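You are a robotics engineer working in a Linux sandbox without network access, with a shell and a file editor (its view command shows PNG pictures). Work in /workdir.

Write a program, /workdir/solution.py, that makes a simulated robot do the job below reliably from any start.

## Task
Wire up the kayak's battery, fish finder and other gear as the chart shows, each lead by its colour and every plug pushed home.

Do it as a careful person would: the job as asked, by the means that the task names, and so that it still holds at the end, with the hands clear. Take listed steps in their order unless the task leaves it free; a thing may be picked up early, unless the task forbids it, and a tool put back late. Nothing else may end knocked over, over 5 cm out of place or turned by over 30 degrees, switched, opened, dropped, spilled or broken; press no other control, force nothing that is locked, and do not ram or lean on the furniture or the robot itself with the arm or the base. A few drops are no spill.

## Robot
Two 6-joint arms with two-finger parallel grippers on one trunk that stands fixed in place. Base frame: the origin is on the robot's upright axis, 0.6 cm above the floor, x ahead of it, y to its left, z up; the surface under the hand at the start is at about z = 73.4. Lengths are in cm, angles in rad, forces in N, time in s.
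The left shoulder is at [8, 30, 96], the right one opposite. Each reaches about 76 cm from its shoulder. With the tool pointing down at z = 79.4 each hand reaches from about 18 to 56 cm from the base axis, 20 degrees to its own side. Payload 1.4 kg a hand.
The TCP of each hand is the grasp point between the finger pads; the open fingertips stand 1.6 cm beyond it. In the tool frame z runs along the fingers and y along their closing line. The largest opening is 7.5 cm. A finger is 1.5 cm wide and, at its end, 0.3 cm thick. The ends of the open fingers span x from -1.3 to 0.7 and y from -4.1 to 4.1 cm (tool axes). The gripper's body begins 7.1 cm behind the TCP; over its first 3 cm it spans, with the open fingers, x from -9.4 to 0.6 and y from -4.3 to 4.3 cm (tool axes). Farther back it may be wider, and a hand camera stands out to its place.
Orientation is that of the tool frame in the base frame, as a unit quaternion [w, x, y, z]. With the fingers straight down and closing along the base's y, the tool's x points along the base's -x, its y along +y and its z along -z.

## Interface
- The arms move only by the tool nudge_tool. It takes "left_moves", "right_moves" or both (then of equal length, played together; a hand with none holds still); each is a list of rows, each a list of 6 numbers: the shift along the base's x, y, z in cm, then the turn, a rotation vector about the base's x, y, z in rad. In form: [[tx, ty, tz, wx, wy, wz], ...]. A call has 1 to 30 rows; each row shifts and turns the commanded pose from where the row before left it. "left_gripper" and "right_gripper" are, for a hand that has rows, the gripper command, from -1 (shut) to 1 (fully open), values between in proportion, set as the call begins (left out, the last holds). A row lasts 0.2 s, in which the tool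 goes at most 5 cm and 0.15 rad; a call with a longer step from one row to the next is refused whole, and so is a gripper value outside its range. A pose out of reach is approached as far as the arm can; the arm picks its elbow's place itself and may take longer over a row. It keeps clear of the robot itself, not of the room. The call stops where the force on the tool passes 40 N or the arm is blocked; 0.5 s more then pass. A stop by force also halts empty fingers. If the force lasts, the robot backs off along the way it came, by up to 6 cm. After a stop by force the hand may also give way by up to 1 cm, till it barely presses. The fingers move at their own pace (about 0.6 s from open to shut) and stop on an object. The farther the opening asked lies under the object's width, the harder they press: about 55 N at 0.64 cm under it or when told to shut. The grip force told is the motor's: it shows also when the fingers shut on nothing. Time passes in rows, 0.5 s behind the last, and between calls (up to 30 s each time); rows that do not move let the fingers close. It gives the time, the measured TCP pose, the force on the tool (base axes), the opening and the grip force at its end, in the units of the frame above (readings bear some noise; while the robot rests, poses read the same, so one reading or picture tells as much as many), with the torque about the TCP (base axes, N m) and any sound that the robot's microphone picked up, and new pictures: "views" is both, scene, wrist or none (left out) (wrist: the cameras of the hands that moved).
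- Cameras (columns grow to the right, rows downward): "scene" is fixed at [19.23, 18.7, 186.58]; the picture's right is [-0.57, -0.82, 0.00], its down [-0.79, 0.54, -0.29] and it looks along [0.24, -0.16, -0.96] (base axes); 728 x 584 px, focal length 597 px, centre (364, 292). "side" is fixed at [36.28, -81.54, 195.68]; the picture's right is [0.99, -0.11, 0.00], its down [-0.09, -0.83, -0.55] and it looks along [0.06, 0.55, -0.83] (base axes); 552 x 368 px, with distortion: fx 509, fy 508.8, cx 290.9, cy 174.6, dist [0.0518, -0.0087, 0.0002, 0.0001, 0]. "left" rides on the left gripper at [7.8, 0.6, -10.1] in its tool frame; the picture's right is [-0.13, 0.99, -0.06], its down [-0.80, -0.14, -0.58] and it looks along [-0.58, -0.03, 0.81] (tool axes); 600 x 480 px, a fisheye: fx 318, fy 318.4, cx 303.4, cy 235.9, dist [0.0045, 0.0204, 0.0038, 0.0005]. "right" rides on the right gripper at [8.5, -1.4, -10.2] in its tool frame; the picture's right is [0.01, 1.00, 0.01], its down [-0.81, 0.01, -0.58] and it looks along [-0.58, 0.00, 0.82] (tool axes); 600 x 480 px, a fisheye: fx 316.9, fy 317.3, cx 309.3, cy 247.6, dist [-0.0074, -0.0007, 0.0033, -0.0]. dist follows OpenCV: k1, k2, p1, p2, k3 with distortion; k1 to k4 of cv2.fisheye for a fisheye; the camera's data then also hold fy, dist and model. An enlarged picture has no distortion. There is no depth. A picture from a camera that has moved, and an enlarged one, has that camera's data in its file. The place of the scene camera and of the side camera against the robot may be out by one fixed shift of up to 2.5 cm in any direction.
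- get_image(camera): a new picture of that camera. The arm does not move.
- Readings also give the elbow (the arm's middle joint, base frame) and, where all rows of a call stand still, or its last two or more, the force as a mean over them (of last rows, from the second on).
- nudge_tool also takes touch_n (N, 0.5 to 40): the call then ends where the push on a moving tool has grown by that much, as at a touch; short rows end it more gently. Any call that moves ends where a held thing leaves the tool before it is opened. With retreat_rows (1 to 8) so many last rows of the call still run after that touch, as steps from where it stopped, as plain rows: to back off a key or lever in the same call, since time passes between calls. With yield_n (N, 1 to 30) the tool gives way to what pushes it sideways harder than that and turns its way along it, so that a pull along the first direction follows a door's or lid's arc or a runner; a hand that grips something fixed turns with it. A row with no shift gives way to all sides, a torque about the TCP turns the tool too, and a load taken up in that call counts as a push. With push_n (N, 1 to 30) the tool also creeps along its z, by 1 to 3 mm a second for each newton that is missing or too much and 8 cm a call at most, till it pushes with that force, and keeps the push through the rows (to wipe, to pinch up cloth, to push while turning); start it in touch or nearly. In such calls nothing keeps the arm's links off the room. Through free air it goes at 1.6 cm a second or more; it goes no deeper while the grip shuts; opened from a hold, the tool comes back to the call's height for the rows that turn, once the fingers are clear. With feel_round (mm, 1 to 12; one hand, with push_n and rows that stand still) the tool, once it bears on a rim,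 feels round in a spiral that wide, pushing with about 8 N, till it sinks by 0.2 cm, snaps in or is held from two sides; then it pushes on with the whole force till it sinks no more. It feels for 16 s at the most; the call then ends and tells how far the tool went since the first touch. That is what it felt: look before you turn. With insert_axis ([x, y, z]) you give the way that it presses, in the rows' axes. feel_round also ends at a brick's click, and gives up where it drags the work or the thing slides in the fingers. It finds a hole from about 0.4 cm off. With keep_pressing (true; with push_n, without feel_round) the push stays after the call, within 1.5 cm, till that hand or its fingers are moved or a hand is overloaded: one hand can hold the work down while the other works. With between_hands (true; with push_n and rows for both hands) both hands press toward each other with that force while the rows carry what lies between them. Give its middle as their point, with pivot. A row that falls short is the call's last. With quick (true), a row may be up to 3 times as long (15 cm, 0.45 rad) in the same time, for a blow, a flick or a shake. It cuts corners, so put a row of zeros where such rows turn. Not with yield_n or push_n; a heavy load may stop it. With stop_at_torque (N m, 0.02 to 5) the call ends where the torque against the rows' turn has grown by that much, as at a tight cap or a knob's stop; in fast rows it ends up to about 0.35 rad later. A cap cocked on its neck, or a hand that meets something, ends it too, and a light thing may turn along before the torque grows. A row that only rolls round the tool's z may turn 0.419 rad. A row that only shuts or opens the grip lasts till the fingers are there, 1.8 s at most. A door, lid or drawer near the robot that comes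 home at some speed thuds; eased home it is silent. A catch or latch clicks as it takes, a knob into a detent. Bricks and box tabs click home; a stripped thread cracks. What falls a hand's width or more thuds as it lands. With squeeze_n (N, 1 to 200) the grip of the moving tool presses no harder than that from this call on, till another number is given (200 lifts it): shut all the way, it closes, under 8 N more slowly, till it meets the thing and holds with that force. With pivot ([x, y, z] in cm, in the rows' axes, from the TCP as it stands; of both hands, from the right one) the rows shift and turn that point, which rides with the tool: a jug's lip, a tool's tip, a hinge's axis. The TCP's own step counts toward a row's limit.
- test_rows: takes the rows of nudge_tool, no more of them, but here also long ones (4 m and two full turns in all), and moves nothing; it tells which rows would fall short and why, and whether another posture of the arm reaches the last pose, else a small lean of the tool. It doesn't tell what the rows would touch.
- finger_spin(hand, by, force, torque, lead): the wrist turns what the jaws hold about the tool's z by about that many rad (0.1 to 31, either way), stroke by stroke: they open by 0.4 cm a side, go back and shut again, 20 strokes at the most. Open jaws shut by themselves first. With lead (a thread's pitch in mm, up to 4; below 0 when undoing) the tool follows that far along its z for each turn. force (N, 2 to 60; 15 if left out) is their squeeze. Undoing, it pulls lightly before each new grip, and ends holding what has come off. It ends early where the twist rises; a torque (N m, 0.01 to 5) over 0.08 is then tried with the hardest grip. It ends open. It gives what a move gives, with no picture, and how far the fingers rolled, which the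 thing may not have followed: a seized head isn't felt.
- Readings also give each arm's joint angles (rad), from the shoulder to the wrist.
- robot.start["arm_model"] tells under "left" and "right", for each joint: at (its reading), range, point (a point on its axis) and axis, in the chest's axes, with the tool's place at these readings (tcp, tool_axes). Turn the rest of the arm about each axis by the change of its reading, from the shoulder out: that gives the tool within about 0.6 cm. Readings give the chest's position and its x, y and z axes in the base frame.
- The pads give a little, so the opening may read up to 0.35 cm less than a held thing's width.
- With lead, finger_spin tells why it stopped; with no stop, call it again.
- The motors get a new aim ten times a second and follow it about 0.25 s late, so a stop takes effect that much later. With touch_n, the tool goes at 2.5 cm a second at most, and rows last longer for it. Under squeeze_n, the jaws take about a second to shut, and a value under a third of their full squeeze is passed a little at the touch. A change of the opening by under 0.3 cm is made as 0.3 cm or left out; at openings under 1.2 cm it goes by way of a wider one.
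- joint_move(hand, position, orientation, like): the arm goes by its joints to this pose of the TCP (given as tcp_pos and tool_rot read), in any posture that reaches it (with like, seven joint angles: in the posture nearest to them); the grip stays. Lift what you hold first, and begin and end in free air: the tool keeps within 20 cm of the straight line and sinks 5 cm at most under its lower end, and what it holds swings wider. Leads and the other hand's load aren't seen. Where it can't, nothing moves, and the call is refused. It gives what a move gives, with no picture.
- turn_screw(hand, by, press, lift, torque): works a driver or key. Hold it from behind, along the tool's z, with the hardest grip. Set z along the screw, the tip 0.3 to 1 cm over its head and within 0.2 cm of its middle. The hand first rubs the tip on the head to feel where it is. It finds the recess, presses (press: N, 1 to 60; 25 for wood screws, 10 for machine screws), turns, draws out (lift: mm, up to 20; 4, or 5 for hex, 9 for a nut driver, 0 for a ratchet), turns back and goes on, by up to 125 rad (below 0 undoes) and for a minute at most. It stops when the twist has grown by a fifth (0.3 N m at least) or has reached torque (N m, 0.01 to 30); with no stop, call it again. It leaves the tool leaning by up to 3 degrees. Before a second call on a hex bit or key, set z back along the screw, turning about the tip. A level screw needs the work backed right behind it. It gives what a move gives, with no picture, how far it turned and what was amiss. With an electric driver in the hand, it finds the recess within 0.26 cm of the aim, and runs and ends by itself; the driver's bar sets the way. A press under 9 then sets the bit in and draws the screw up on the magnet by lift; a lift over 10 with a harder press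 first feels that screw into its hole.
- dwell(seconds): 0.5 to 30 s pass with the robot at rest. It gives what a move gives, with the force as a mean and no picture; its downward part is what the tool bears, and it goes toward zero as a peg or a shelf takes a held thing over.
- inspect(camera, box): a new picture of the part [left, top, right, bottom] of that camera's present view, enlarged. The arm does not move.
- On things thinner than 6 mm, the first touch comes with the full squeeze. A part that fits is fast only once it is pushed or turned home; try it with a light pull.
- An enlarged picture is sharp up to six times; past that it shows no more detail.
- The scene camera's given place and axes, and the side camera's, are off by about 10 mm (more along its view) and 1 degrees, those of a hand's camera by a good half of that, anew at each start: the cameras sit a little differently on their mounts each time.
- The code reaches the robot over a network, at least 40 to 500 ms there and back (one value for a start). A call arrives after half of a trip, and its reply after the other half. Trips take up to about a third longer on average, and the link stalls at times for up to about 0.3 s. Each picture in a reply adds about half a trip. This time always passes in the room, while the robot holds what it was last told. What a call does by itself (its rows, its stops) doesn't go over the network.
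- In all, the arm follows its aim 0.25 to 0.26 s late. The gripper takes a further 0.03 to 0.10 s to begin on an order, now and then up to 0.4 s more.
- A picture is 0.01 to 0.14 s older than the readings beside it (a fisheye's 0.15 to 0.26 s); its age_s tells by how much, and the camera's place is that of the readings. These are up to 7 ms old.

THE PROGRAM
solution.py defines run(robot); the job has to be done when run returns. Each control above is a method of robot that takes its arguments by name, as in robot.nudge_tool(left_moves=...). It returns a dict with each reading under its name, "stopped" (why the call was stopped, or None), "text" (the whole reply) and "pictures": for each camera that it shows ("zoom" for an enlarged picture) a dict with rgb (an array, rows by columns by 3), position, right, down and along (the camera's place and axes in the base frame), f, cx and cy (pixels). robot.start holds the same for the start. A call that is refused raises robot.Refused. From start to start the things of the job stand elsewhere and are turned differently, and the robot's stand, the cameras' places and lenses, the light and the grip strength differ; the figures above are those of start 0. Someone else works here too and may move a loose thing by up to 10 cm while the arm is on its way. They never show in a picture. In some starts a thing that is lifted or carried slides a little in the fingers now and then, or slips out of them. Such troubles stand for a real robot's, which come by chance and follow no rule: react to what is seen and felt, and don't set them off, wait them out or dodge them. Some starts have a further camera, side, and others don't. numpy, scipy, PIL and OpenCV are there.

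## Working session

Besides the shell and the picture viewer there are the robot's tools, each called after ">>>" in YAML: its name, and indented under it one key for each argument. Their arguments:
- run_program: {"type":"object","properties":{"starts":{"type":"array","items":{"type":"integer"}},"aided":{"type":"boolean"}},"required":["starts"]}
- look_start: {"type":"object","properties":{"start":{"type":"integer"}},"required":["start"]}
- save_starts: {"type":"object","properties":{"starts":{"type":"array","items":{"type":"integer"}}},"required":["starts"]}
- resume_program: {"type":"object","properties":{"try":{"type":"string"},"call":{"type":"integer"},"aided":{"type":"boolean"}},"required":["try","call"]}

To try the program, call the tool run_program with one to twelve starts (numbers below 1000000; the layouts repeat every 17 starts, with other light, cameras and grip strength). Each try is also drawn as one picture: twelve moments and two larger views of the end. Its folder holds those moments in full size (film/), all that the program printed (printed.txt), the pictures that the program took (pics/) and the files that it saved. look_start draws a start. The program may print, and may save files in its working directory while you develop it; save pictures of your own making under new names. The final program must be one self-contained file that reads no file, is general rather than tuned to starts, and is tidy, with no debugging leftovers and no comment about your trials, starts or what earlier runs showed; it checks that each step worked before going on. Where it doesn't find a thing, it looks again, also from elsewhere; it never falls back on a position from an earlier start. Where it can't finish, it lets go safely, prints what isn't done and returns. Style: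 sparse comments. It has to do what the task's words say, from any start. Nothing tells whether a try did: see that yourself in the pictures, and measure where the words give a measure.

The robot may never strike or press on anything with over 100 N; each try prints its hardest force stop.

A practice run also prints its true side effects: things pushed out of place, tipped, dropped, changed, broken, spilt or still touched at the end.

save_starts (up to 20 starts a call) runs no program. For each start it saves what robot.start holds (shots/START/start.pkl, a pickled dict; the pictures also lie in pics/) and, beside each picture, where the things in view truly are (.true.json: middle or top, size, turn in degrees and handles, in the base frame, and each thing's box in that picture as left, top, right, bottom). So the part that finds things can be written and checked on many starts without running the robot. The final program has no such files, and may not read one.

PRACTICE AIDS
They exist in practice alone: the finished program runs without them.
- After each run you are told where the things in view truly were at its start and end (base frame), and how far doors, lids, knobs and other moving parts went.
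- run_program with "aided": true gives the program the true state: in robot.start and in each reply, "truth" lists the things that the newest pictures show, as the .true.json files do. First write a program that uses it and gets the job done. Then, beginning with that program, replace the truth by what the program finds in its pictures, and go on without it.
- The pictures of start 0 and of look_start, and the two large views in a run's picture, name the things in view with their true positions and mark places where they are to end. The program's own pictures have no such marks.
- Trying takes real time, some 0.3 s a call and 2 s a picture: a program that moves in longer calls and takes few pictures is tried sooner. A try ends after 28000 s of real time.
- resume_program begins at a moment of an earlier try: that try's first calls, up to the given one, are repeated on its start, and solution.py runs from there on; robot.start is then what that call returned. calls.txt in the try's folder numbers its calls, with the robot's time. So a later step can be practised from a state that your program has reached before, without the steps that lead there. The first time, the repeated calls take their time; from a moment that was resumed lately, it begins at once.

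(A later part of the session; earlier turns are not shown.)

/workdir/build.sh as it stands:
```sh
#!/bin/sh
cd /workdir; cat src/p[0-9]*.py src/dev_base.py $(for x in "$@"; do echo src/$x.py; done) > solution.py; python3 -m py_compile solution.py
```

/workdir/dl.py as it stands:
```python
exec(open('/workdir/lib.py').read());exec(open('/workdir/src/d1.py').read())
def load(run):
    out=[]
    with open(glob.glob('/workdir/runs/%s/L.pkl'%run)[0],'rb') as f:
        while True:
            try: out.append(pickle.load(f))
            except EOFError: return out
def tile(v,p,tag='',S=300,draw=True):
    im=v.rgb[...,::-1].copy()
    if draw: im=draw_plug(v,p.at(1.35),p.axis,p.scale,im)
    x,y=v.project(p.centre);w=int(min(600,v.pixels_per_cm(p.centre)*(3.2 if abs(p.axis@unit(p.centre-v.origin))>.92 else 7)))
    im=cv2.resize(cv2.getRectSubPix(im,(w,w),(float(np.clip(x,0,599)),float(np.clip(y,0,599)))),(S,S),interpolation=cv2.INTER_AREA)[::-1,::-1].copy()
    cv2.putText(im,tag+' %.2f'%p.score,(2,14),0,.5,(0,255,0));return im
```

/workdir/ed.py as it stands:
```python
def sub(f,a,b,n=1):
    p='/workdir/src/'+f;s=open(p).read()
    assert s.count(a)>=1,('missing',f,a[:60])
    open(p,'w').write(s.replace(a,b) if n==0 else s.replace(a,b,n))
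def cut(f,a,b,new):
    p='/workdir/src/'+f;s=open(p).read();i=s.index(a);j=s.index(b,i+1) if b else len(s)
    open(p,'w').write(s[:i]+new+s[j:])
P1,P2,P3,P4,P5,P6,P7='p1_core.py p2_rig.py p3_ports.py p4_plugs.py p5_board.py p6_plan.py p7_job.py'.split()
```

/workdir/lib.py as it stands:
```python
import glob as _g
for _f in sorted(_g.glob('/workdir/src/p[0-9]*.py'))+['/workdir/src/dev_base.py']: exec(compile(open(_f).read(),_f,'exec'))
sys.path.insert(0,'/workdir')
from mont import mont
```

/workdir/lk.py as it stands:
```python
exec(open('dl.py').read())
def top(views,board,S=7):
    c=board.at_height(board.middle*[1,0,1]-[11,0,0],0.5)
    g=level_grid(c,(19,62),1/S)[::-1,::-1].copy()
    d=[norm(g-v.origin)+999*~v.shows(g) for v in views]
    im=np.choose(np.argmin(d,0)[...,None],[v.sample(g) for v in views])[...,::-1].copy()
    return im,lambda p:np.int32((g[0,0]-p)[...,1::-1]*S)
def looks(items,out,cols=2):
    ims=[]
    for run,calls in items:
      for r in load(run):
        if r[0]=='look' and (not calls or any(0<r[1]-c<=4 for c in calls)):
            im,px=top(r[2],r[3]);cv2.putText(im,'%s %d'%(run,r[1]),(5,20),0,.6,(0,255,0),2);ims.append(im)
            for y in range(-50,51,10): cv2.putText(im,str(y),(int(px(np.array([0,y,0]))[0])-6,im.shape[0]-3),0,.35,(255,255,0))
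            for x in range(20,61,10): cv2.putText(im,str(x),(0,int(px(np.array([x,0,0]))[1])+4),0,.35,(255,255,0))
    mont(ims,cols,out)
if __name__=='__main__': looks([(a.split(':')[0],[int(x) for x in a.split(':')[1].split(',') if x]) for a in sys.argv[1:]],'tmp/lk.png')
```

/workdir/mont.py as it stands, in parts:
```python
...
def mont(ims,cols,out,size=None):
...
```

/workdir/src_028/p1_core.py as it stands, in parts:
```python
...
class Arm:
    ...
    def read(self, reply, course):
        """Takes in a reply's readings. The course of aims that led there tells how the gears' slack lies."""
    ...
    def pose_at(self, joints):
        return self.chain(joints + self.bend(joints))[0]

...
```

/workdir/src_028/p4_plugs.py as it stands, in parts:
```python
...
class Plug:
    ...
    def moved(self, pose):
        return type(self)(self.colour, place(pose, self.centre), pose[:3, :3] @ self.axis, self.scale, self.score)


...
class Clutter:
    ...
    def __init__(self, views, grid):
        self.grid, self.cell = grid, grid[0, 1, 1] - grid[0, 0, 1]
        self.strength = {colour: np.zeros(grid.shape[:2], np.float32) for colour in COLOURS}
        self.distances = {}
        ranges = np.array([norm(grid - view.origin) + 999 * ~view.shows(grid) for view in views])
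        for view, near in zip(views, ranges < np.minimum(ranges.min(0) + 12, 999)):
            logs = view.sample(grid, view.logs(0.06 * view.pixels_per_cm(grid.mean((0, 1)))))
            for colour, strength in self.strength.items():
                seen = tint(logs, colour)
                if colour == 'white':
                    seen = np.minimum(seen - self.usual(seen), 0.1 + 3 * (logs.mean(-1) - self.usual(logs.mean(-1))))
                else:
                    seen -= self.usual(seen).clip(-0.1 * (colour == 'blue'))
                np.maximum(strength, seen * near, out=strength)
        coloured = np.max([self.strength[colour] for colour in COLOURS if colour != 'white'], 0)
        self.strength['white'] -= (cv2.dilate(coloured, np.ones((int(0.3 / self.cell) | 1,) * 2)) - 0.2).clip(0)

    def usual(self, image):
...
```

View /workdir/tmp/lk.png

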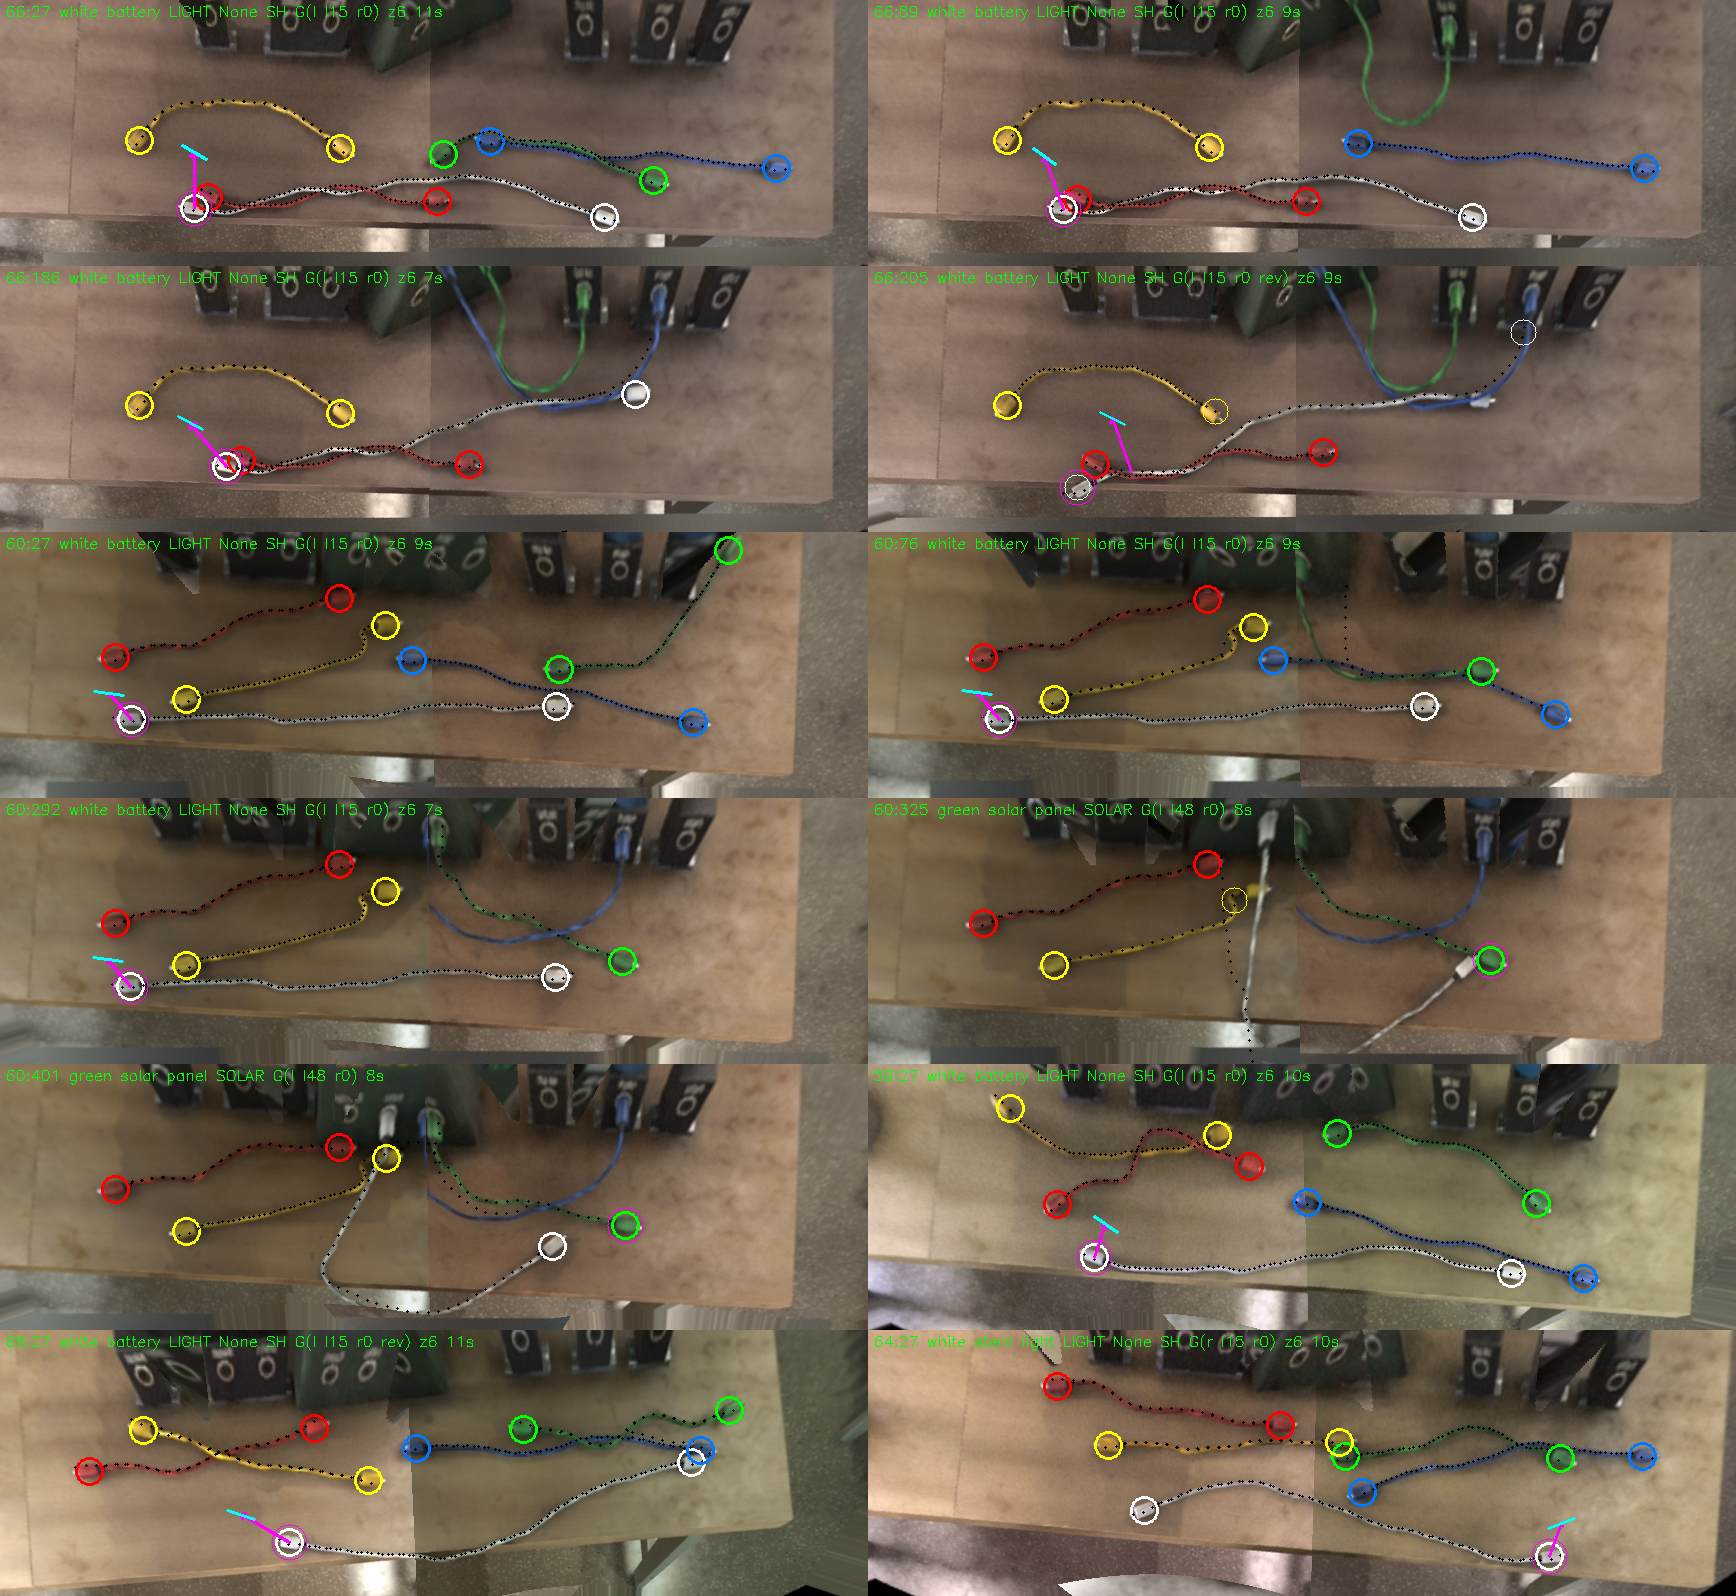

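```bash
cd /workdir && cat > tmp/e.py <<'E'
from ed import *
sub(P4,'''        self.strength['white'] -= (cv2.dilate(coloured, np.ones((int(0.3 / self.cell) | 1,) * 2)) - 0.2).clip(0)
''','''        coloured = cv2.dilate(coloured, np.ones((int(0.3 / self.cell) | 1,) * 2))
        self.strength['white'] -= (coloured - 0.2).clip(0, self.strength['white'])
''')
E
python3 - < tmp/e.py && ./build.sh d1 && python3 dec.py 028_start66:205; df -h . | tail -1
```

```text
/dev/vda        252G  5.4G   76G   7% /
```

>>> run_program:
  starts: [77,83,71,72,73,74,75,76,85,87,79,81]

```text
start 77: the program ran to its end; ended at 870 s after 473 calls; force stops 0; side effects: none; picture: runs/031_start77/film.png
truly, at the start (base frame, cm): white lead middle [28.5, 12.4, 74.0]; white plug middle [27.4, 42.6, 74.4], turned 6.0 degrees; white plug middle [29.6, -17.7, 74.4], turned 13.0 degrees; blue lead middle [32.2, -17.2, 74.0]; blue plug middle [36.2, 3.0, 74.4], turned -10.0 degrees; blue plug middle [27.3, -37.3, 74.4], turned 157.0 degrees; yellow lead middle [34.7, 19.3, 74.4]; yellow plug middle [30.4, 35.0, 74.5], turned -164.0 degrees; yellow plug middle [41.0, 6.5, 74.5], turned 5.0 degrees; green lead middle [40.5, -32.1, 74.0]; green plug middle [35.0, -18.0, 74.4], turned -171.0 degrees; green plug middle [52.3, -42.4, 74.5], turned 144.0 degrees; red lead middle [40.8, 29.3, 74.0]; red plug middle [36.5, 45.2, 74.4], turned -165.0 degrees; red plug middle [45.0, 13.2, 74.4], turned 23.0 degrees; kayak battery middle [53.5, 4.3, 82.8], turned -93.0 degrees
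truly, at the end (base frame, cm): white lead middle [32.4, -12.8, 75.5]; white plug middle [45.3, 7.1, 78.2], turned 2.0 degrees; white plug middle [43.2, -33.9, 78.2], turned -104.0 degrees; blue lead middle [36.2, -11.6, 76.5]; blue plug middle [45.0, 2.1, 78.2], turned 22.0 degrees; blue plug middle [43.6, -26.0, 78.2], turned -159.0 degrees; yellow lead middle [38.8, 29.8, 77.3]; yellow plug middle [46.8, 36.4, 78.3], turned 88.0 degrees; yellow plug middle [46.2, 26.2, 78.2], turned 87.0 degrees; green lead middle [36.2, -9.0, 77.4]; green plug middle [44.8, -2.7, 78.2], turned 79.0 degrees; green plug middle [44.1, -16.5, 78.2], turned -133.0 degrees; red lead middle [36.9, 17.6, 77.2]; red plug middle [45.9, 20.7, 78.2], turned 47.0 degrees; red plug middle [45.5, 12.0, 78.3], turned 74.0 degrees; kayak battery middle [53.5, 4.3, 82.8], turned -93.0 degrees

start 83: the program ran to its end; ended at 1314 s after 623 calls; force stops 0; side effects: none; picture: runs/031_start83/film.png
truly, at the start (base frame, cm): white lead middle [27.9, 4.4, 74.4]; white plug middle [25.5, 33.9, 74.6], turned 4.0 degrees; white plug middle [24.1, -24.6, 74.6], turned 161.0 degrees; blue lead middle [33.1, -28.8, 74.2]; blue plug middle [35.2, -8.3, 74.5], turned -4.0 degrees; blue plug middle [31.1, -49.2, 74.5], turned 124.0 degrees; yellow lead middle [39.8, 27.7, 74.2]; yellow plug middle [35.5, 41.9, 74.5], turned -119.0 degrees; yellow plug middle [34.4, 13.0, 74.5], turned -119.0 degrees; green lead middle [34.1, -16.5, 74.4]; green plug middle [33.2, -1.6, 74.5], turned 87.0 degrees; green plug middle [29.4, -31.7, 74.6], turned -109.0 degrees; red lead middle [27.0, 15.6, 74.5]; red plug middle [27.1, 31.8, 74.6], turned -71.0 degrees; red plug middle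 [26.4, -0.6, 74.6], turned -169.0 degrees; kayak battery middle [55.6, 0.8, 82.4], turned -64.0 degrees
truly, at the end (base frame, cm): white lead middle [37.5, -21.0, 77.0]; white plug middle [47.5, -0.6, 78.2], turned -66.0 degrees; white plug middle [44.8, -39.4, 78.1], turned 120.0 degrees; blue lead middle [39.4, -19.9, 77.1]; blue plug middle [49.6, -4.7, 78.1], turned 56.0 degrees; blue plug middle [45.3, -31.4, 78.1], turned 170.0 degrees; yellow lead middle [38.2, 26.4, 77.2]; yellow plug middle [47.4, 31.0, 78.1], turned 84.0 degrees; yellow plug middle [46.6, 20.7, 78.2], turned -7.0 degrees; green lead middle [41.0, -15.1, 76.7]; green plug middle [51.7, -8.9, 78.1], turned 1.0 degrees; green plug middle [45.7, -21.9, 78.1], turned 92.0 degrees; red lead middle [37.9, 7.7, 77.4]; red plug middle [46.5, 15.4, 78.1], turned 156.0 degrees; red plug middle [45.5, 3.6, 78.1], turned 112.0 degrees; kayak battery middle [55.6, 0.8, 82.4], turned -64.0 degrees

start 71: the program ran to its end; ended at 830 s after 458 calls; force stops 0; side effects: none; picture: runs/031_start71/film.png
truly, at the start (base frame, cm): white lead middle [38.4, -14.8, 74.5]; white plug middle [41.6, 15.0, 74.9], turned 18.0 degrees; white plug middle [35.5, -44.4, 74.9], turned -176.0 degrees; blue lead middle [40.6, -31.2, 74.5]; blue plug middle [40.5, -10.7, 74.9], turned -7.0 degrees; blue plug middle [41.7, -51.7, 74.9], turned 170.0 degrees; yellow lead middle [35.2, 14.2, 74.5]; yellow plug middle [39.1, 29.9, 74.9], turned -126.0 degrees; yellow plug middle [34.5, -2.1, 74.9], turned -83.0 degrees; green lead middle [48.8, -31.5, 74.5]; green plug middle [43.7, -16.6, 74.9], turned -123.0 degrees; green plug middle [49.9, -47.1, 74.9], turned 74.0 degrees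; red lead middle [44.7, 26.5, 74.5]; red plug middle [52.0, 39.7, 74.9], turned -56.0 degrees; red plug middle [47.1, 11.4, 74.9], turned -129.0 degrees; kayak battery middle [60.6, -8.2, 82.8], turned -88.0 degrees
truly, at the end (base frame, cm): white lead middle [39.9, -25.4, 75.8]; white plug middle [52.7, -6.1, 78.4], turned 28.0 degrees; white plug middle [52.4, -44.1, 78.4], turned 152.0 degrees; blue lead middle [43.8, -23.4, 76.5]; blue plug middle [52.8, -10.8, 78.4], turned -6.0 degrees; blue plug middle [52.4, -36.1, 78.4], turned 172.0 degrees; yellow lead middle [42.3, 21.6, 77.3]; yellow plug middle [51.0, 26.3, 78.5], turned -131.0 degrees; yellow plug middle [50.9, 15.9, 78.5], turned 138.0 degrees; green lead middle [44.3, -20.3, 77.4]; green plug middle [52.9, -15.3, 78.4], turned -79.0 degrees; green plug middle [52.2, -26.7, 78.5], turned 75.0 degrees; red lead middle [43.2, 4.7, 77.5]; red plug middle [51.0, 10.7, 78.5], turned -109.0 degrees; red plug middle [52.6, -1.4, 78.5], turned 121.0 degrees; kayak battery middle [60.6, -8.2, 82.8], turned -88.0 degrees

start 72: the program ran to its end; ended at 3966 s after 1922 calls; force stops 0; side effects: blue lead a on the floor; blue lead b on the floor; picture: runs/031_start72/film.png
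truly, at the start (base frame, cm): white lead middle [30.6, -4.3, 74.6]; white plug middle [33.0, 25.7, 75.0], turned 28.0 degrees; white plug middle [28.1, -34.4, 75.0], turned 81.0 degrees; blue lead middle [29.0, -19.8, 75.1]; blue plug middle [37.0, -3.2, 75.1], turned -138.0 degrees; blue plug middle [34.1, -38.0, 75.1], turned -50.0 degrees; yellow lead middle [35.2, 17.9, 74.6]; yellow plug middle [32.3, 33.0, 75.1], turned -130.0 degrees; yellow plug middle [33.4, 1.7, 75.0], turned -22.0 degrees; green lead middle [44.4, -19.9, 74.6]; green plug middle [45.0, -3.8, 75.0], turned 20.0 degrees; green plug middle [44.5, -35.8, 75.0], turned -144.0 degrees; red lead middle [42.8, 26.8, 74.6]; red plug middle [34.7, 40.2, 75.0], turned -115.0 degrees; red plug middle [41.3, 11.6, 75.0], turned -93.0 degrees; kayak battery middle [61.4, 0.0, 83.3], turned -106.0 degrees
truly, at the end (base frame, cm): white lead middle [34.2, -16.6, 75.5]; white plug middle [47.1, 6.0, 75.0], turned -54.0 degrees; white plug middle [45.3, -36.2, 78.8], turned -166.0 degrees; blue lead middle [2.1, -37.1, 0.6]; blue plug middle [-11.9, -22.3, 1.0], turned -129.0 degrees; yellow lead middle [41.9, 30.9, 78.0]; yellow plug middle [50.9, 34.1, 78.8], turned 15.0 degrees; yellow plug middle [50.0, 23.9, 78.8], turned -84.0 degrees; green lead middle [36.7, -8.5, 76.0]; green plug middle [33.1, 6.6, 75.1], turned -3.0 degrees; green plug middle [46.7, -18.6, 78.8], turned 171.0 degrees; red lead middle [43.9, 14.3, 77.8]; red plug middle [49.6, 18.4, 78.8], turned -94.0 degrees; red plug middle [55.5, 9.4, 78.8], turned -108.0 degrees; kayak battery middle [61.4, 0.0, 83.3], turned -106.0 degrees; winch drum middle [52.5, 69.3, 79.0], turned -46.0 degrees

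start 73: the program ran to its end; ended at 1079 s after 554 calls; force stops 0; side effects: none; picture: runs/031_start73/film.png
truly, at the start (base frame, cm): white lead middle [43.6, 7.7, 75.2]; white plug middle [40.5, 36.1, 75.4], turned 13.0 degrees; white plug middle [30.7, -13.6, 74.4], turned 163.0 degrees; blue lead middle [32.5, -12.4, 74.3]; blue plug middle [33.6, 6.8, 75.5], turned -23.0 degrees; blue plug middle [39.3, -31.2, 75.4], turned -149.0 degrees; yellow lead middle [31.7, 32.0, 75.0]; yellow plug middle [31.7, 47.2, 75.4], turned -21.0 degrees; yellow plug middle [40.5, 19.4, 75.4], turned -115.0 degrees; green lead middle [51.3, -16.2, 75.0]; green plug middle [45.9, -1.0, 75.4], turned 142.0 degrees; green plug middle [55.8, -31.6, 75.4], turned 173.0 degrees; red lead middle [47.8, 37.9, 75.0]; red plug middle [48.6, 54.5, 75.4], turned -132.0 degrees; red plug middle [48.6, 21.3, 75.4], turned -142.0 degrees; kayak battery middle [59.8, 14.5, 83.6], turned -90.0 degrees
truly, at the end (base frame, cm): white lead middle [44.1, -2.4, 76.8]; white plug middle [51.7, 16.9, 79.1], turned 92.0 degrees; white plug middle [56.3, -23.9, 79.1], turned 92.0 degrees; blue lead middle [45.4, -2.7, 77.9]; blue plug middle [51.6, 12.0, 79.1], turned -86.0 degrees; blue plug middle [55.6, -15.9, 79.1], turned -88.0 degrees; yellow lead middle [41.8, 41.5, 77.6]; yellow plug middle [50.1, 46.3, 79.1], turned 2.0 degrees; yellow plug middle [50.7, 36.0, 79.1], turned 170.0 degrees; green lead middle [45.3, -0.4, 77.1]; green plug middle [51.6, 7.3, 79.1], turned 60.0 degrees; green plug middle [54.8, -6.5, 79.1], turned 130.0 degrees; red lead middle [42.8, 26.4, 77.8]; red plug middle [51.3, 30.6, 79.1], turned 93.0 degrees; red plug middle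 [51.6, 21.8, 79.2], turned 19.0 degrees; kayak battery middle [59.8, 14.5, 83.6], turned -90.0 degrees

start 74: the program ran to its end; ended at 1430 s after 737 calls; force stops 0; side effects: none; picture: runs/031_start74/film.png
truly, at the start (base frame, cm): white lead middle [37.9, -18.0, 74.5]; white plug middle [44.7, 7.6, 74.9], turned 13.0 degrees; white plug middle [35.5, -45.6, 74.9], turned -9.0 degrees; blue lead middle [47.9, -27.1, 74.5]; blue plug middle [43.6, -8.5, 74.9], turned 106.0 degrees; blue plug middle [48.2, -47.6, 74.9], turned -177.0 degrees; yellow lead middle [30.8, 21.0, 74.5]; yellow plug middle [33.6, 37.3, 74.9], turned -38.0 degrees; yellow plug middle [29.4, 4.5, 74.9], turned -150.0 degrees; green lead middle [36.9, -37.0, 74.8]; green plug middle [36.8, -21.1, 75.0], turned -98.0 degrees; green plug middle [39.3, -52.8, 74.9], turned 27.0 degrees; red lead middle [38.1, 15.8, 74.5]; red plug middle [43.5, 31.3, 74.9], turned -22.0 degrees; red plug middle [31.7, 0.6, 74.9], turned -69.0 degrees; kayak battery middle [54.4, -3.7, 82.9], turned -74.0 degrees
truly, at the end (base frame, cm): white lead middle [34.2, -24.6, 75.9]; white plug middle [46.1, -3.7, 78.5], turned 83.0 degrees; white plug middle [47.1, -43.3, 78.5], turned 167.0 degrees; blue lead middle [38.9, -22.1, 76.8]; blue plug middle [47.5, -8.3, 78.5], turned 22.0 degrees; blue plug middle [47.4, -35.3, 78.5], turned 96.0 degrees; yellow lead middle [40.0, 22.6, 77.3]; yellow plug middle [48.9, 27.2, 78.5], turned -93.0 degrees; yellow plug middle [48.4, 16.8, 78.6], turned -95.0 degrees; green lead middle [40.0, -19.2, 77.5]; green plug middle [48.7, -12.7, 78.5], turned 8.0 degrees; green plug middle [47.8, -25.9, 78.5], turned -95.0 degrees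; red lead middle [39.9, 9.3, 78.2]; red plug middle [48.2, 11.6, 78.5], turned -67.0 degrees; red plug middle [44.8, 0.9, 78.5], turned 108.0 degrees; kayak battery middle [54.4, -3.7, 82.9], turned -74.0 degrees

start 75: the program ran to its end; ended at 1027 s after 501 calls; force stops 0; side effects: none; picture: runs/031_start75/film.png
truly, at the start (base frame, cm): white lead middle [44.4, -2.3, 73.4]; white plug middle [40.3, 27.3, 73.7], turned 178.0 degrees; white plug middle [41.1, -31.0, 73.8], turned -115.0 degrees; blue lead middle [51.4, -22.7, 73.4]; blue plug middle [50.5, -2.3, 73.8], turned -172.0 degrees; blue plug middle [53.1, -42.2, 73.8], turned -2.0 degrees; yellow lead middle [40.1, 22.4, 73.3]; yellow plug middle [40.6, 37.8, 73.7], turned -152.0 degrees; yellow plug middle [41.3, 6.3, 73.7], turned -2.0 degrees; green lead middle [44.0, -24.7, 73.3]; green plug middle [44.1, -8.8, 73.7], turned 12.0 degrees; green plug middle [39.8, -39.8, 73.7], turned 164.0 degrees; red lead middle [53.2, 21.4, 73.3]; red plug middle [50.9, 37.1, 73.7], turned 17.0 degrees; red plug middle [52.8, 5.9, 73.7], turned -118.0 degrees; kayak battery middle [60.1, -5.3, 81.6], turned -90.0 degrees
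truly, at the end (base frame, cm): white lead middle [42.4, -19.1, 75.0]; white plug middle [52.2, -2.9, 77.3], turned 50.0 degrees; white plug middle [54.6, -38.8, 77.3], turned 74.0 degrees; blue lead middle [45.1, -19.6, 74.9]; blue plug middle [52.2, -7.7, 77.3], turned 81.0 degrees; blue plug middle [54.9, -30.8, 77.3], turned -95.0 degrees; yellow lead middle [47.5, 27.9, 75.9]; yellow plug middle [56.2, 31.7, 77.4], turned -131.0 degrees; yellow plug middle [55.6, 21.3, 77.3], turned 153.0 degrees; green lead middle [45.2, -17.2, 75.5]; green plug middle [52.1, -12.3, 77.2], turned 55.0 degrees; green plug middle [55.2, -21.4, 77.3], turned -163.0 degrees; red lead middle [46.0, 10.4, 76.3]; red plug middle [55.5, 16.1, 77.4], turned -146.0 degrees; red plug middle [52.2, 1.8, 77.3], turned 109.0 degrees; kayak battery middle [60.1, -5.3, 81.6], turned -90.0 degrees

start 76: the program ran to its end; ended at 1116 s after 534 calls; force stops 0; side effects: none; picture: runs/031_start76/film.png
truly, at the start (base frame, cm): white lead middle [28.4, -0.6, 74.3]; white plug middle [29.3, 29.1, 74.7], turned -38.0 degrees; white plug middle [26.3, -30.2, 74.7], turned -13.0 degrees; blue lead middle [31.1, -20.9, 74.3]; blue plug middle [36.8, -1.1, 74.7], turned -30.0 degrees; blue plug middle [25.5, -40.6, 74.7], turned 175.0 degrees; yellow lead middle [45.5, 27.4, 74.3]; yellow plug middle [51.1, 42.2, 74.7], turned -64.0 degrees; yellow plug middle [46.8, 11.3, 74.7], turned -174.0 degrees; green lead middle [44.4, -20.8, 74.3]; green plug middle [46.8, -5.5, 74.7], turned -139.0 degrees; green plug middle [36.4, -34.2, 74.7], turned -44.0 degrees; red lead middle [43.2, 21.1, 74.7]; red plug middle [37.0, 34.5, 74.7], turned -12.0 degrees; red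 plug middle [42.2, 6.8, 74.8], turned -147.0 degrees; kayak battery middle [55.9, -2.7, 82.7], turned -85.0 degrees
truly, at the end (base frame, cm): white lead middle [33.2, -19.5, 75.9]; white plug middle [47.8, -1.0, 78.3], turned -19.0 degrees; white plug middle [44.0, -39.1, 78.4], turned -91.0 degrees; blue lead middle [37.6, -17.8, 76.8]; blue plug middle [48.3, -5.7, 78.3], turned 40.0 degrees; blue plug middle [44.9, -31.2, 78.3], turned -130.0 degrees; yellow lead middle [41.8, 25.2, 76.5]; yellow plug middle [50.5, 31.0, 78.3], turned 32.0 degrees; yellow plug middle [49.2, 20.6, 78.4], turned -53.0 degrees; green lead middle [39.1, -14.8, 76.8]; green plug middle [48.6, -10.3, 78.3], turned -5.0 degrees; green plug middle [45.8, -21.8, 78.3], turned 84.0 degrees; red lead middle [41.7, 12.8, 76.7]; red plug middle [48.8, 15.4, 78.3], turned -48.0 degrees; red plug middle [47.3, 3.7, 78.3], turned 105.0 degrees; kayak battery middle [56.0, -2.7, 82.7], turned -85.0 degrees

start 85: the program ran to its end; ended at 802 s after 444 calls; force stops 0; side effects: none; picture: runs/031_start85/film.png
truly, at the start (base frame, cm): white lead middle [32.9, -9.7, 73.6]; white plug middle [31.4, 19.4, 74.1], turned -4.0 degrees; white plug middle [40.8, -38.2, 74.1], turned -11.0 degrees; blue lead middle [44.2, -19.4, 73.7]; blue plug middle [44.4, 1.1, 74.1], turned 11.0 degrees; blue plug middle [42.5, -39.6, 74.1], turned -156.0 degrees; yellow lead middle [43.6, 24.0, 73.9]; yellow plug middle [48.4, 39.8, 74.1], turned -112.0 degrees; yellow plug middle [40.0, 7.9, 74.1], turned -18.0 degrees; green lead middle [46.0, -29.3, 73.9]; green plug middle [46.6, -14.4, 74.1], turned -102.0 degrees; green plug middle [48.2, -44.0, 74.1], turned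 -109.0 degrees; red lead middle [44.3, 31.5, 73.7]; red plug middle [42.8, 47.8, 74.1], turned -84.0 degrees; red plug middle [47.8, 15.4, 74.1], turned 6.0 degrees; kayak battery middle [58.0, 7.6, 82.0], turned -85.0 degrees
truly, at the end (base frame, cm): white lead middle [40.4, -12.8, 75.1]; white plug middle [49.9, 9.2, 77.7], turned 18.0 degrees; white plug middle [53.6, -32.8, 77.7], turned 108.0 degrees; blue lead middle [44.0, -10.6, 76.7]; blue plug middle [50.3, 4.5, 77.7], turned 92.0 degrees; blue plug middle [53.3, -24.8, 77.8], turned 49.0 degrees; yellow lead middle [41.7, 31.7, 77.4]; yellow plug middle [50.3, 37.5, 77.8], turned -21.0 degrees; yellow plug middle [50.5, 27.2, 77.7], turned -86.0 degrees; green lead middle [44.4, -7.3, 76.3]; green plug middle [50.7, -0.2, 77.6], turned 22.0 degrees; green plug middle [52.9, -15.4, 77.6], turned -143.0 degrees; red lead middle [41.7, 19.6, 76.4]; red plug middle [50.7, 22.0, 77.7], turned 8.0 degrees; red plug middle [49.5, 14.0, 77.7], turned -86.0 degrees; kayak battery middle [58.0, 7.6, 82.0], turned -85.0 degrees

start 87: the program ran to its end; ended at 3677 s after 1862 calls; force stops 0; side effects: red lead a on the floor; red lead b on the floor; picture: runs/031_start87/film.png
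truly, at the start (base frame, cm): white lead middle [37.1, 11.4, 74.7]; white plug middle [29.2, 40.4, 75.1], turned -1.0 degrees; white plug middle [45.0, -17.6, 75.1], turned 3.0 degrees; blue lead middle [36.7, -14.0, 74.7]; blue plug middle [32.2, 6.0, 75.1], turned 168.0 degrees; blue plug middle [39.5, -34.4, 75.1], turned 154.0 degrees; yellow lead middle [36.8, 30.5, 74.7]; yellow plug middle [37.9, 46.9, 75.1], turned -18.0 degrees; yellow plug middle [37.7, 14.0, 75.1], turned -148.0 degrees; green lead middle [47.7, -26.2, 74.7]; green plug middle [47.5, -10.2, 75.1], turned -23.0 degrees; green plug middle [48.3, -42.1, 75.1], turned 14.0 degrees; red lead middle [39.7, 22.8, 74.9]; red plug middle [42.5, 37.8, 75.1], turned -118.0 degrees; red plug middle [43.4, 7.8, 75.1], turned 27.0 degrees; kayak battery middle [54.9, -1.2, 83.1], turned -81.0 degrees
truly, at the end (base frame, cm): white lead middle [36.3, -16.1, 76.3]; white plug middle [46.6, -0.1, 78.7], turned 67.0 degrees; white plug middle [50.7, -35.1, 78.8], turned 93.0 degrees; blue lead middle [39.6, -17.9, 76.8]; blue plug middle [47.4, -4.8, 78.7], turned -13.0 degrees; blue plug middle [50.4, -27.1, 78.7], turned 126.0 degrees; yellow lead middle [29.5, 33.7, 74.7]; yellow plug middle [30.0, 50.2, 75.2], turned 86.0 degrees; yellow plug middle [30.2, 17.1, 75.1], turned -175.0 degrees; green lead middle [41.5, -17.1, 78.2]; green plug middle [48.1, -9.4, 78.7], turned -62.0 degrees; green plug middle [49.8, -17.7, 78.8], turned 87.0 degrees; red lead middle [19.4, 34.3, 1.3]; red plug middle [15.6, 19.7, 4.7], turned 51.0 degrees; red plug middle [24.0, 49.8, 1.2], turned 69.0 degrees; winch drum middle [42.3, 72.4, 78.9], turned -120.0 degrees

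start 79: the program ran to its end; ended at 1023 s after 500 calls; force stops 0; side effects: none; picture: runs/031_start79/film.png
truly, at the start (base frame, cm): white lead middle [33.5, -6.2, 74.4]; white plug middle [41.9, 21.8, 74.8], turned -180.0 degrees; white plug middle [26.7, -34.9, 74.8], turned 105.0 degrees; blue lead middle [35.4, -31.9, 74.5]; blue plug middle [39.8, -11.8, 74.8], turned 133.0 degrees; blue plug middle [29.5, -51.5, 74.8], turned -137.0 degrees; yellow lead middle [45.0, 27.5, 74.4]; yellow plug middle [49.0, 43.1, 74.8], turned -149.0 degrees; yellow plug middle [43.8, 11.2, 74.8], turned -9.0 degrees; green lead middle [37.1, -35.8, 74.4]; green plug middle [33.3, -20.2, 74.8], turned 176.0 degrees; green plug middle [37.5, -51.8, 74.8], turned -93.0 degrees; red lead middle [30.9, 18.1, 74.4]; red plug middle [37.1, 33.1, 74.8], turned -72.0 degrees; red plug middle [29.2, 1.6, 74.8], turned 176.0 degrees; kayak battery middle [54.3, -7.1, 83.2], turned -99.0 degrees
truly, at the end (base frame, cm): white lead middle [32.4, -21.9, 75.9]; white plug middle [46.4, -3.4, 78.6], turned 30.0 degrees; white plug middle [42.5, -43.0, 78.6], turned -177.0 degrees; blue lead middle [36.0, -20.4, 76.8]; blue plug middle [45.6, -8.3, 78.6], turned 14.0 degrees; blue plug middle [43.0, -34.9, 78.6], turned 116.0 degrees; yellow lead middle [37.6, 23.5, 77.0]; yellow plug middle [46.6, 27.4, 78.6], turned 80.0 degrees; yellow plug middle [45.9, 17.2, 78.6], turned 180.0 degrees; green lead middle [35.9, -18.2, 77.3]; green plug middle [44.8, -13.1, 78.6], turned -43.0 degrees; green plug middle [43.6, -25.5, 78.6], turned -96.0 degrees; red lead middle [37.6, 7.3, 77.3]; red plug middle [45.7, 11.6, 78.6], turned 15.0 degrees; red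 plug middle [47.2, 1.5, 78.6], turned 152.0 degrees; kayak battery middle [54.3, -7.1, 83.2], turned -99.0 degrees

start 81: the program ran to its end; ended at 1040 s after 522 calls; force stops 0; side effects: none; picture: runs/031_start81/film.png
truly, at the start (base frame, cm): white lead middle [30.2, -6.7, 74.3]; white plug middle [31.2, 22.0, 74.7], turned -167.0 degrees; white plug middle [24.0, -35.8, 74.7], turned -143.0 degrees; blue lead middle [38.2, -29.1, 74.5]; blue plug middle [33.6, -9.2, 74.7], turned 31.0 degrees; blue plug middle [38.4, -49.5, 74.7], turned -176.0 degrees; yellow lead middle [40.8, 10.4, 74.3]; yellow plug middle [40.8, 27.0, 74.7], turned -38.0 degrees; yellow plug middle [40.9, -6.2, 74.7], turned -148.0 degrees; green lead middle [40.8, -22.5, 74.4]; green plug middle [38.7, -6.8, 74.7], turned -50.0 degrees; green plug middle [38.1, -37.7, 74.8], turned -113.0 degrees; red lead middle [46.4, 18.5, 74.4]; red plug middle [49.5, 34.4, 74.7], turned -117.0 degrees; red plug middle [43.4, 2.3, 74.7], turned -79.0 degrees; kayak battery middle [56.1, -4.2, 82.8], turned -84.0 degrees
truly, at the end (base frame, cm): white lead middle [33.7, -21.8, 75.7]; white plug middle [47.7, -2.7, 78.3], turned 4.0 degrees; white plug middle [43.9, -43.0, 78.4], turned 162.0 degrees; blue lead middle [38.3, -20.8, 76.7]; blue plug middle [48.3, -7.5, 78.4], turned 96.0 degrees; blue plug middle [44.7, -35.1, 78.4], turned 86.0 degrees; yellow lead middle [41.8, 23.3, 76.6]; yellow plug middle [51.0, 27.1, 78.4], turned -80.0 degrees; yellow plug middle [49.8, 16.9, 78.3], turned 157.0 degrees; green lead middle [39.2, -18.0, 77.0]; green plug middle [48.7, -12.1, 78.4], turned 0.0 degrees; green plug middle [45.8, -25.6, 78.4], turned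 -103.0 degrees; red lead middle [40.4, 9.8, 76.8]; red plug middle [49.2, 11.6, 78.4], turned 71.0 degrees; red plug middle [47.3, 2.1, 78.3], turned 115.0 degrees; kayak battery middle [56.1, -4.2, 82.8], turned -84.0 degrees
```

```bash
cd /workdir; cp -r src src_031; python3 lg.py 031_start72 | head -24 | cut -c1-190; python3 lg.py 031_start87 | head -26 | cut -c1-190; grep -n thud runs/031*/printed.txt | cut -c1-100
```

```text
== 031_start72
27 R g(44,-5)y88 l48 r-12 ! the green plug has slipped in the fingers.
51 R g(35,-35)y-91 l48 ! the green plug has slipped in the fingers.
72 R g(45,-4)y73 l45 ! the green plug has slipped in the fingers.
94 SH g(44,-4)y68 by rl15r0 >(46,-1) t0
112 L g(33,-30)y-91 l45 sol.SOL h-0.01 r46 HOME 22N d0.98 g0.96
146 R g(48,2)y32 l48 ! the green plug has slipped in the fingers.
169 R g(48,4)y37 ! the green plug cannot be taken as it lies.
176 SH g(48,4)y37 by rl35r0 >(46,1) t2 ! the green lead cannot be taken there.
183 SH g(48,4)y33 by rl15r0 ~(45,1)>(44,-2) t2
202 SH g(47,3)y42 by ll15r0 ~(42,-1)>(42,2) t0
221 R g(46,5)y46 l48 ! the green plug has slipped in the fingers.
244 R b(36,-3)y46 l48 ! the blue plug has slipped in the fingers.
268 R b(34,-35)y-36  # 280 force [([-9.6, 2.4, 12.1])] l48 ! the blue plug has slipped in the fingers.
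290 R b(34,-36)y-40 l48 ! the blue plug has slipped in the fingers.
311 SH b(34,-1)y47 by rl15r0 ~(32,-4)>(31,-9) t-2
329 R b(34,-6)y38 l48 ! the blue plug has slipped in the fingers.
353 SH b(34,-5)y29 by rl15r0 >(33,-8) t-5
372 R b(33,-7)y20 l48 ! the blue plug has slipped in the fingers.
396 SH b(31,-32)y-28 by rl0r-11 ~(28,-30)>(31,-33) t7
414 R b(32,-5)y38 l48 ! the blue plug has slipped in the fingers.
437 ! the white lead cannot be moved.
441 R g(46,5)y46 l48 ! the green plug has slipped in the fingers.
463 R w(27,-35)y-68 l42 ste.LIG h-0.06 r42 s0.80 MISS 22N d0.11 g0.21
== 031_start87
27 SH g(46,-43)y-83 by rl15r0 >(44,-41) t-7
44 R g(45,-41)y-87 r-5 l48 r12 sol.SOL h0.05 r47 HOME 19N d0.59 g0.55
72 R g(44,2)y55 l48 r-12 bat.SOL h-0.37 r46 HOME 22N d0.59 g0.68
104 R b(38,-35)y-85 l48 liv.PUM h-0.01 r47 HOME 19N d0.64 g0.65
133 R b(33,3)y90 r8 l45 bat.PUM h-0.11 r45 HOME 13N d0.81 g0.64
161 SH w(44,-19)y-79 by rl15r-11rev ~(44,-15)>(41,-32) t-12  # 177 force [([ 5.9, 13.2, -4.1])]
180 R w(33,30)y100 l48 bat.LIG h-0.16 r48 HOME 19N d0.89 g0.83
211 SH w(42,-31)y-138 by rl15r0rev >(41,-36) t45 ! the white lead is not where it was seen.
217 SH w(42,-29)y-150 by rl15r0rev >(38,-32) t67
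233 R w(40,-36)y-89 r-15 l48 ste.LIG h-0.57 r55 MISS 22N d-0.13 g-0.08 ste.LIG h0.14 r53 MISS 22N d-0.16 g-0.11 x2 ste.LIG h-0.05 r53 MISS 22N d-0.15 g-0.10 ! the white plug does not go into
300 R w(41,-36)y-72 r-16 l48 ste.LIG h-0.43 r54 MISS 22N d-0.17 g-0.10 ste.LIG h-0.55 r62 MISS 22N d-0.03 g-0.08 x2 ste.LIG h-0.19 r66 ! the white plug sits badly in the fingers.
355 R w(42,-36)y-71 r-16 l48 ste.LIG h-0.06 r47 HOME 19N d0.64 g0.55
383 L r(44,6)y-58 l48 r12 ! the red plug has slipped in the fingers.
405 L r(45,5)y-47 l48 r12 ! the red plug has slipped in the fingers.
428 SH r(44,6)y-56 by ll35r0 ~(42,9)>(34,9) t-27
446 L r(35,5)y-84 r5 l45 ! the red plug has slipped in the fingers.
469 L r(36,5)y-88 r6 l45 ! the red plug has slipped in the fingers.
492 SH r(39,37)y85 by ll15r0 ~(39,33)>(41,31) t-9 ! the red lead cannot be taken there.
498 SH r(35,6)y-83 by ll15r0 >(33,4) t-5
516 L r(34,3)y-85 r6 l45 ! the red plug has slipped in the fingers.
539 L r(34,1)y-61 l48 ! the red plug has slipped in the fingers.
562 L y(39,46)y79 l48 ! the yellow plug has slipped in the fingers.
583 L y(39,13)y-83 l48 ! the yellow plug has slipped in the fingers.
604 L y(37,47)y87 l48 ! the yellow plug has slipped in the fingers.
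624 L y(39,13)y-83 l48 ! the yellow plug has slipped in the fingers.
runs/031_start72/printed.txt:301:  # 674 heard: thud, thud [(array([-0.4,  0.6, -0.2]), 1.35)]
runs/031_start74/printed.txt:193:  # 623 heard: thud [(array([ 0.3,  0.2, -0.3]), 2.28), (array([ 0.
runs/031_start87/printed.txt:272:  # 798 heard: thud, thud [(array([-0.8, -0.1,  0.6]), 1.27)]
```

```bash
cd /workdir && cat > tmp/h.py <<'E'
exec(open('dl.py').read())
H=[]
for d in sorted(glob.glob('runs/028*')+glob.glob('runs/031*')):
    run=d[5:];R=[r for r in load(run) if r[0]=='held'];H+=[(run,r) for r in R[:14]]
    print(run[-2:],*['%s %s'%(n[0],' '.join('%.1f'%r[-1].score for r in R[:14] if r[2][0].arm.name==n)) for n in('left','right')])
pickle.dump(H,open('tmp/H.pkl','wb'))
ims=[]
for run,ks in (('031_start72',(0,3,5)),('031_start87',(0,12,13))):
    R=[r for x,r in H if x==run]
    for k in ks:
        r=R[k];v=r[2][1];T=v.arm.pose_at(v.joints)
        ims+=[tile(v,r[3].moved(T),'%s %d %s'%(run[-2:],r[1],v.arm.name),S=400,draw=False),tile(v,r[3].moved(T),'prior; fit %.2f'%r[4].score,S=400)]
mont(ims,4,'tmp/lk.png')
E
python3 tmp/h.py; grep calib runs/031*/printed.txt | cut -c10-80 | tr '\n' ' '
```

```text
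59 l 1.2 1.1 1.2 r 1.1 1.2 1.2 1.1 1.2 1.2 1.2
60 l 1.2 1.3 1.2 1.4 1.2 1.3 1.1 1.0 r 1.0 1.1 1.2 1.2 1.1 1.2
61 l 1.5 1.4 1.3 1.4 1.3 r 1.2 1.3 1.3 1.3 1.3 1.3
62 l 1.2 1.2 1.1 r 1.1 1.1 1.2 1.1 1.3 1.2 1.3
63 l 1.2 1.2 1.4 1.3 1.4 r 1.1 1.2 1.2 1.4 1.3
64 l 1.3 1.2 1.3 r 1.1 1.0 1.2 1.1 1.3 1.3 1.4
65 l 1.2 1.4 1.2 1.3 r 1.0 1.3 1.3 1.1 1.3 1.2
66 l 1.1 1.2 1.1 r 1.2 1.3 1.3
67 l 1.0 1.2 1.1 1.3 1.2 1.3 1.2 r 1.1 1.1 1.2 0.8 1.3 1.1
68 l 1.2 1.4 1.3 1.2 r 1.2 1.1 1.2 1.3 1.2 1.3 1.4
69 l 1.2 1.3 1.3 1.3 1.3 1.5 1.3 r 1.3 1.3 1.3
70 l 1.0 1.2 1.2 1.3 1.3 r 1.4 1.2 1.3 1.2 1.3
71 l 1.3 1.3 1.3 r 1.2 1.4 1.2 1.3 1.4 1.3 1.3
72 l 1.1 r 0.1 0.1 0.4 0.3 0.2 0.1 0.5 0.1 0.1 0.1 0.1 -0.0 0.8
73 l 1.4 1.2 1.3 1.5 1.3 r 1.1 1.3 1.2 1.2 1.1
74 l 1.2 1.0 0.9 1.2 1.2 r 1.0 1.3 1.0 1.1 1.3 0.9 1.2
75 l 1.3 1.3 1.3 1.3 r 1.2 1.2 1.3 1.3 1.3 1.2
76 l 1.1 1.3 1.2 1.3 1.2 r 1.1 1.2 1.2 1.2 1.3 1.3 1.3
77 l 1.0 1.1 1.1 1.1 1.3 r 1.1 1.2 1.2 1.3 1.1
79 l 1.3 1.1 1.2 r 1.0 1.0 1.0 0.9 1.2 1.1 1.2
81 l 1.3 1.3 1.2 1.3 r 1.0 1.2 1.2 1.3 1.3 1.3
83 l 1.1 1.3 1.2 1.2 r 1.2 1.3 1.2 1.2 1.3 1.2
85 l 1.4 1.1 1.3 1.2 1.3 r 1.2 1.2 1.3 1.2 1.2
87 l -0.1 0.0 r 1.2 1.3 1.3 1.4 1.3 1.4 1.2 1.3 1.3 1.2 1.3 1.3
start71/printed.txt:calib [794, 680] start72/printed.txt:calib [1007, 891] start73/printed.txt:calib [670, 623] start74/printed.txt:calib [650, 622] start75/printed.txt:calib [1100, 1202] start76/printed.txt:calib [819, 600] start77/printed.txt:calib [1073, 751] start79/printed.txt:calib [379, 411] start81/printed.txt:calib [938, 827] start83/printed.txt:calib [771, 1003] start85/printed.txt:calib [502, 777] start87/printed.txt:calib [499, 660] 
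```

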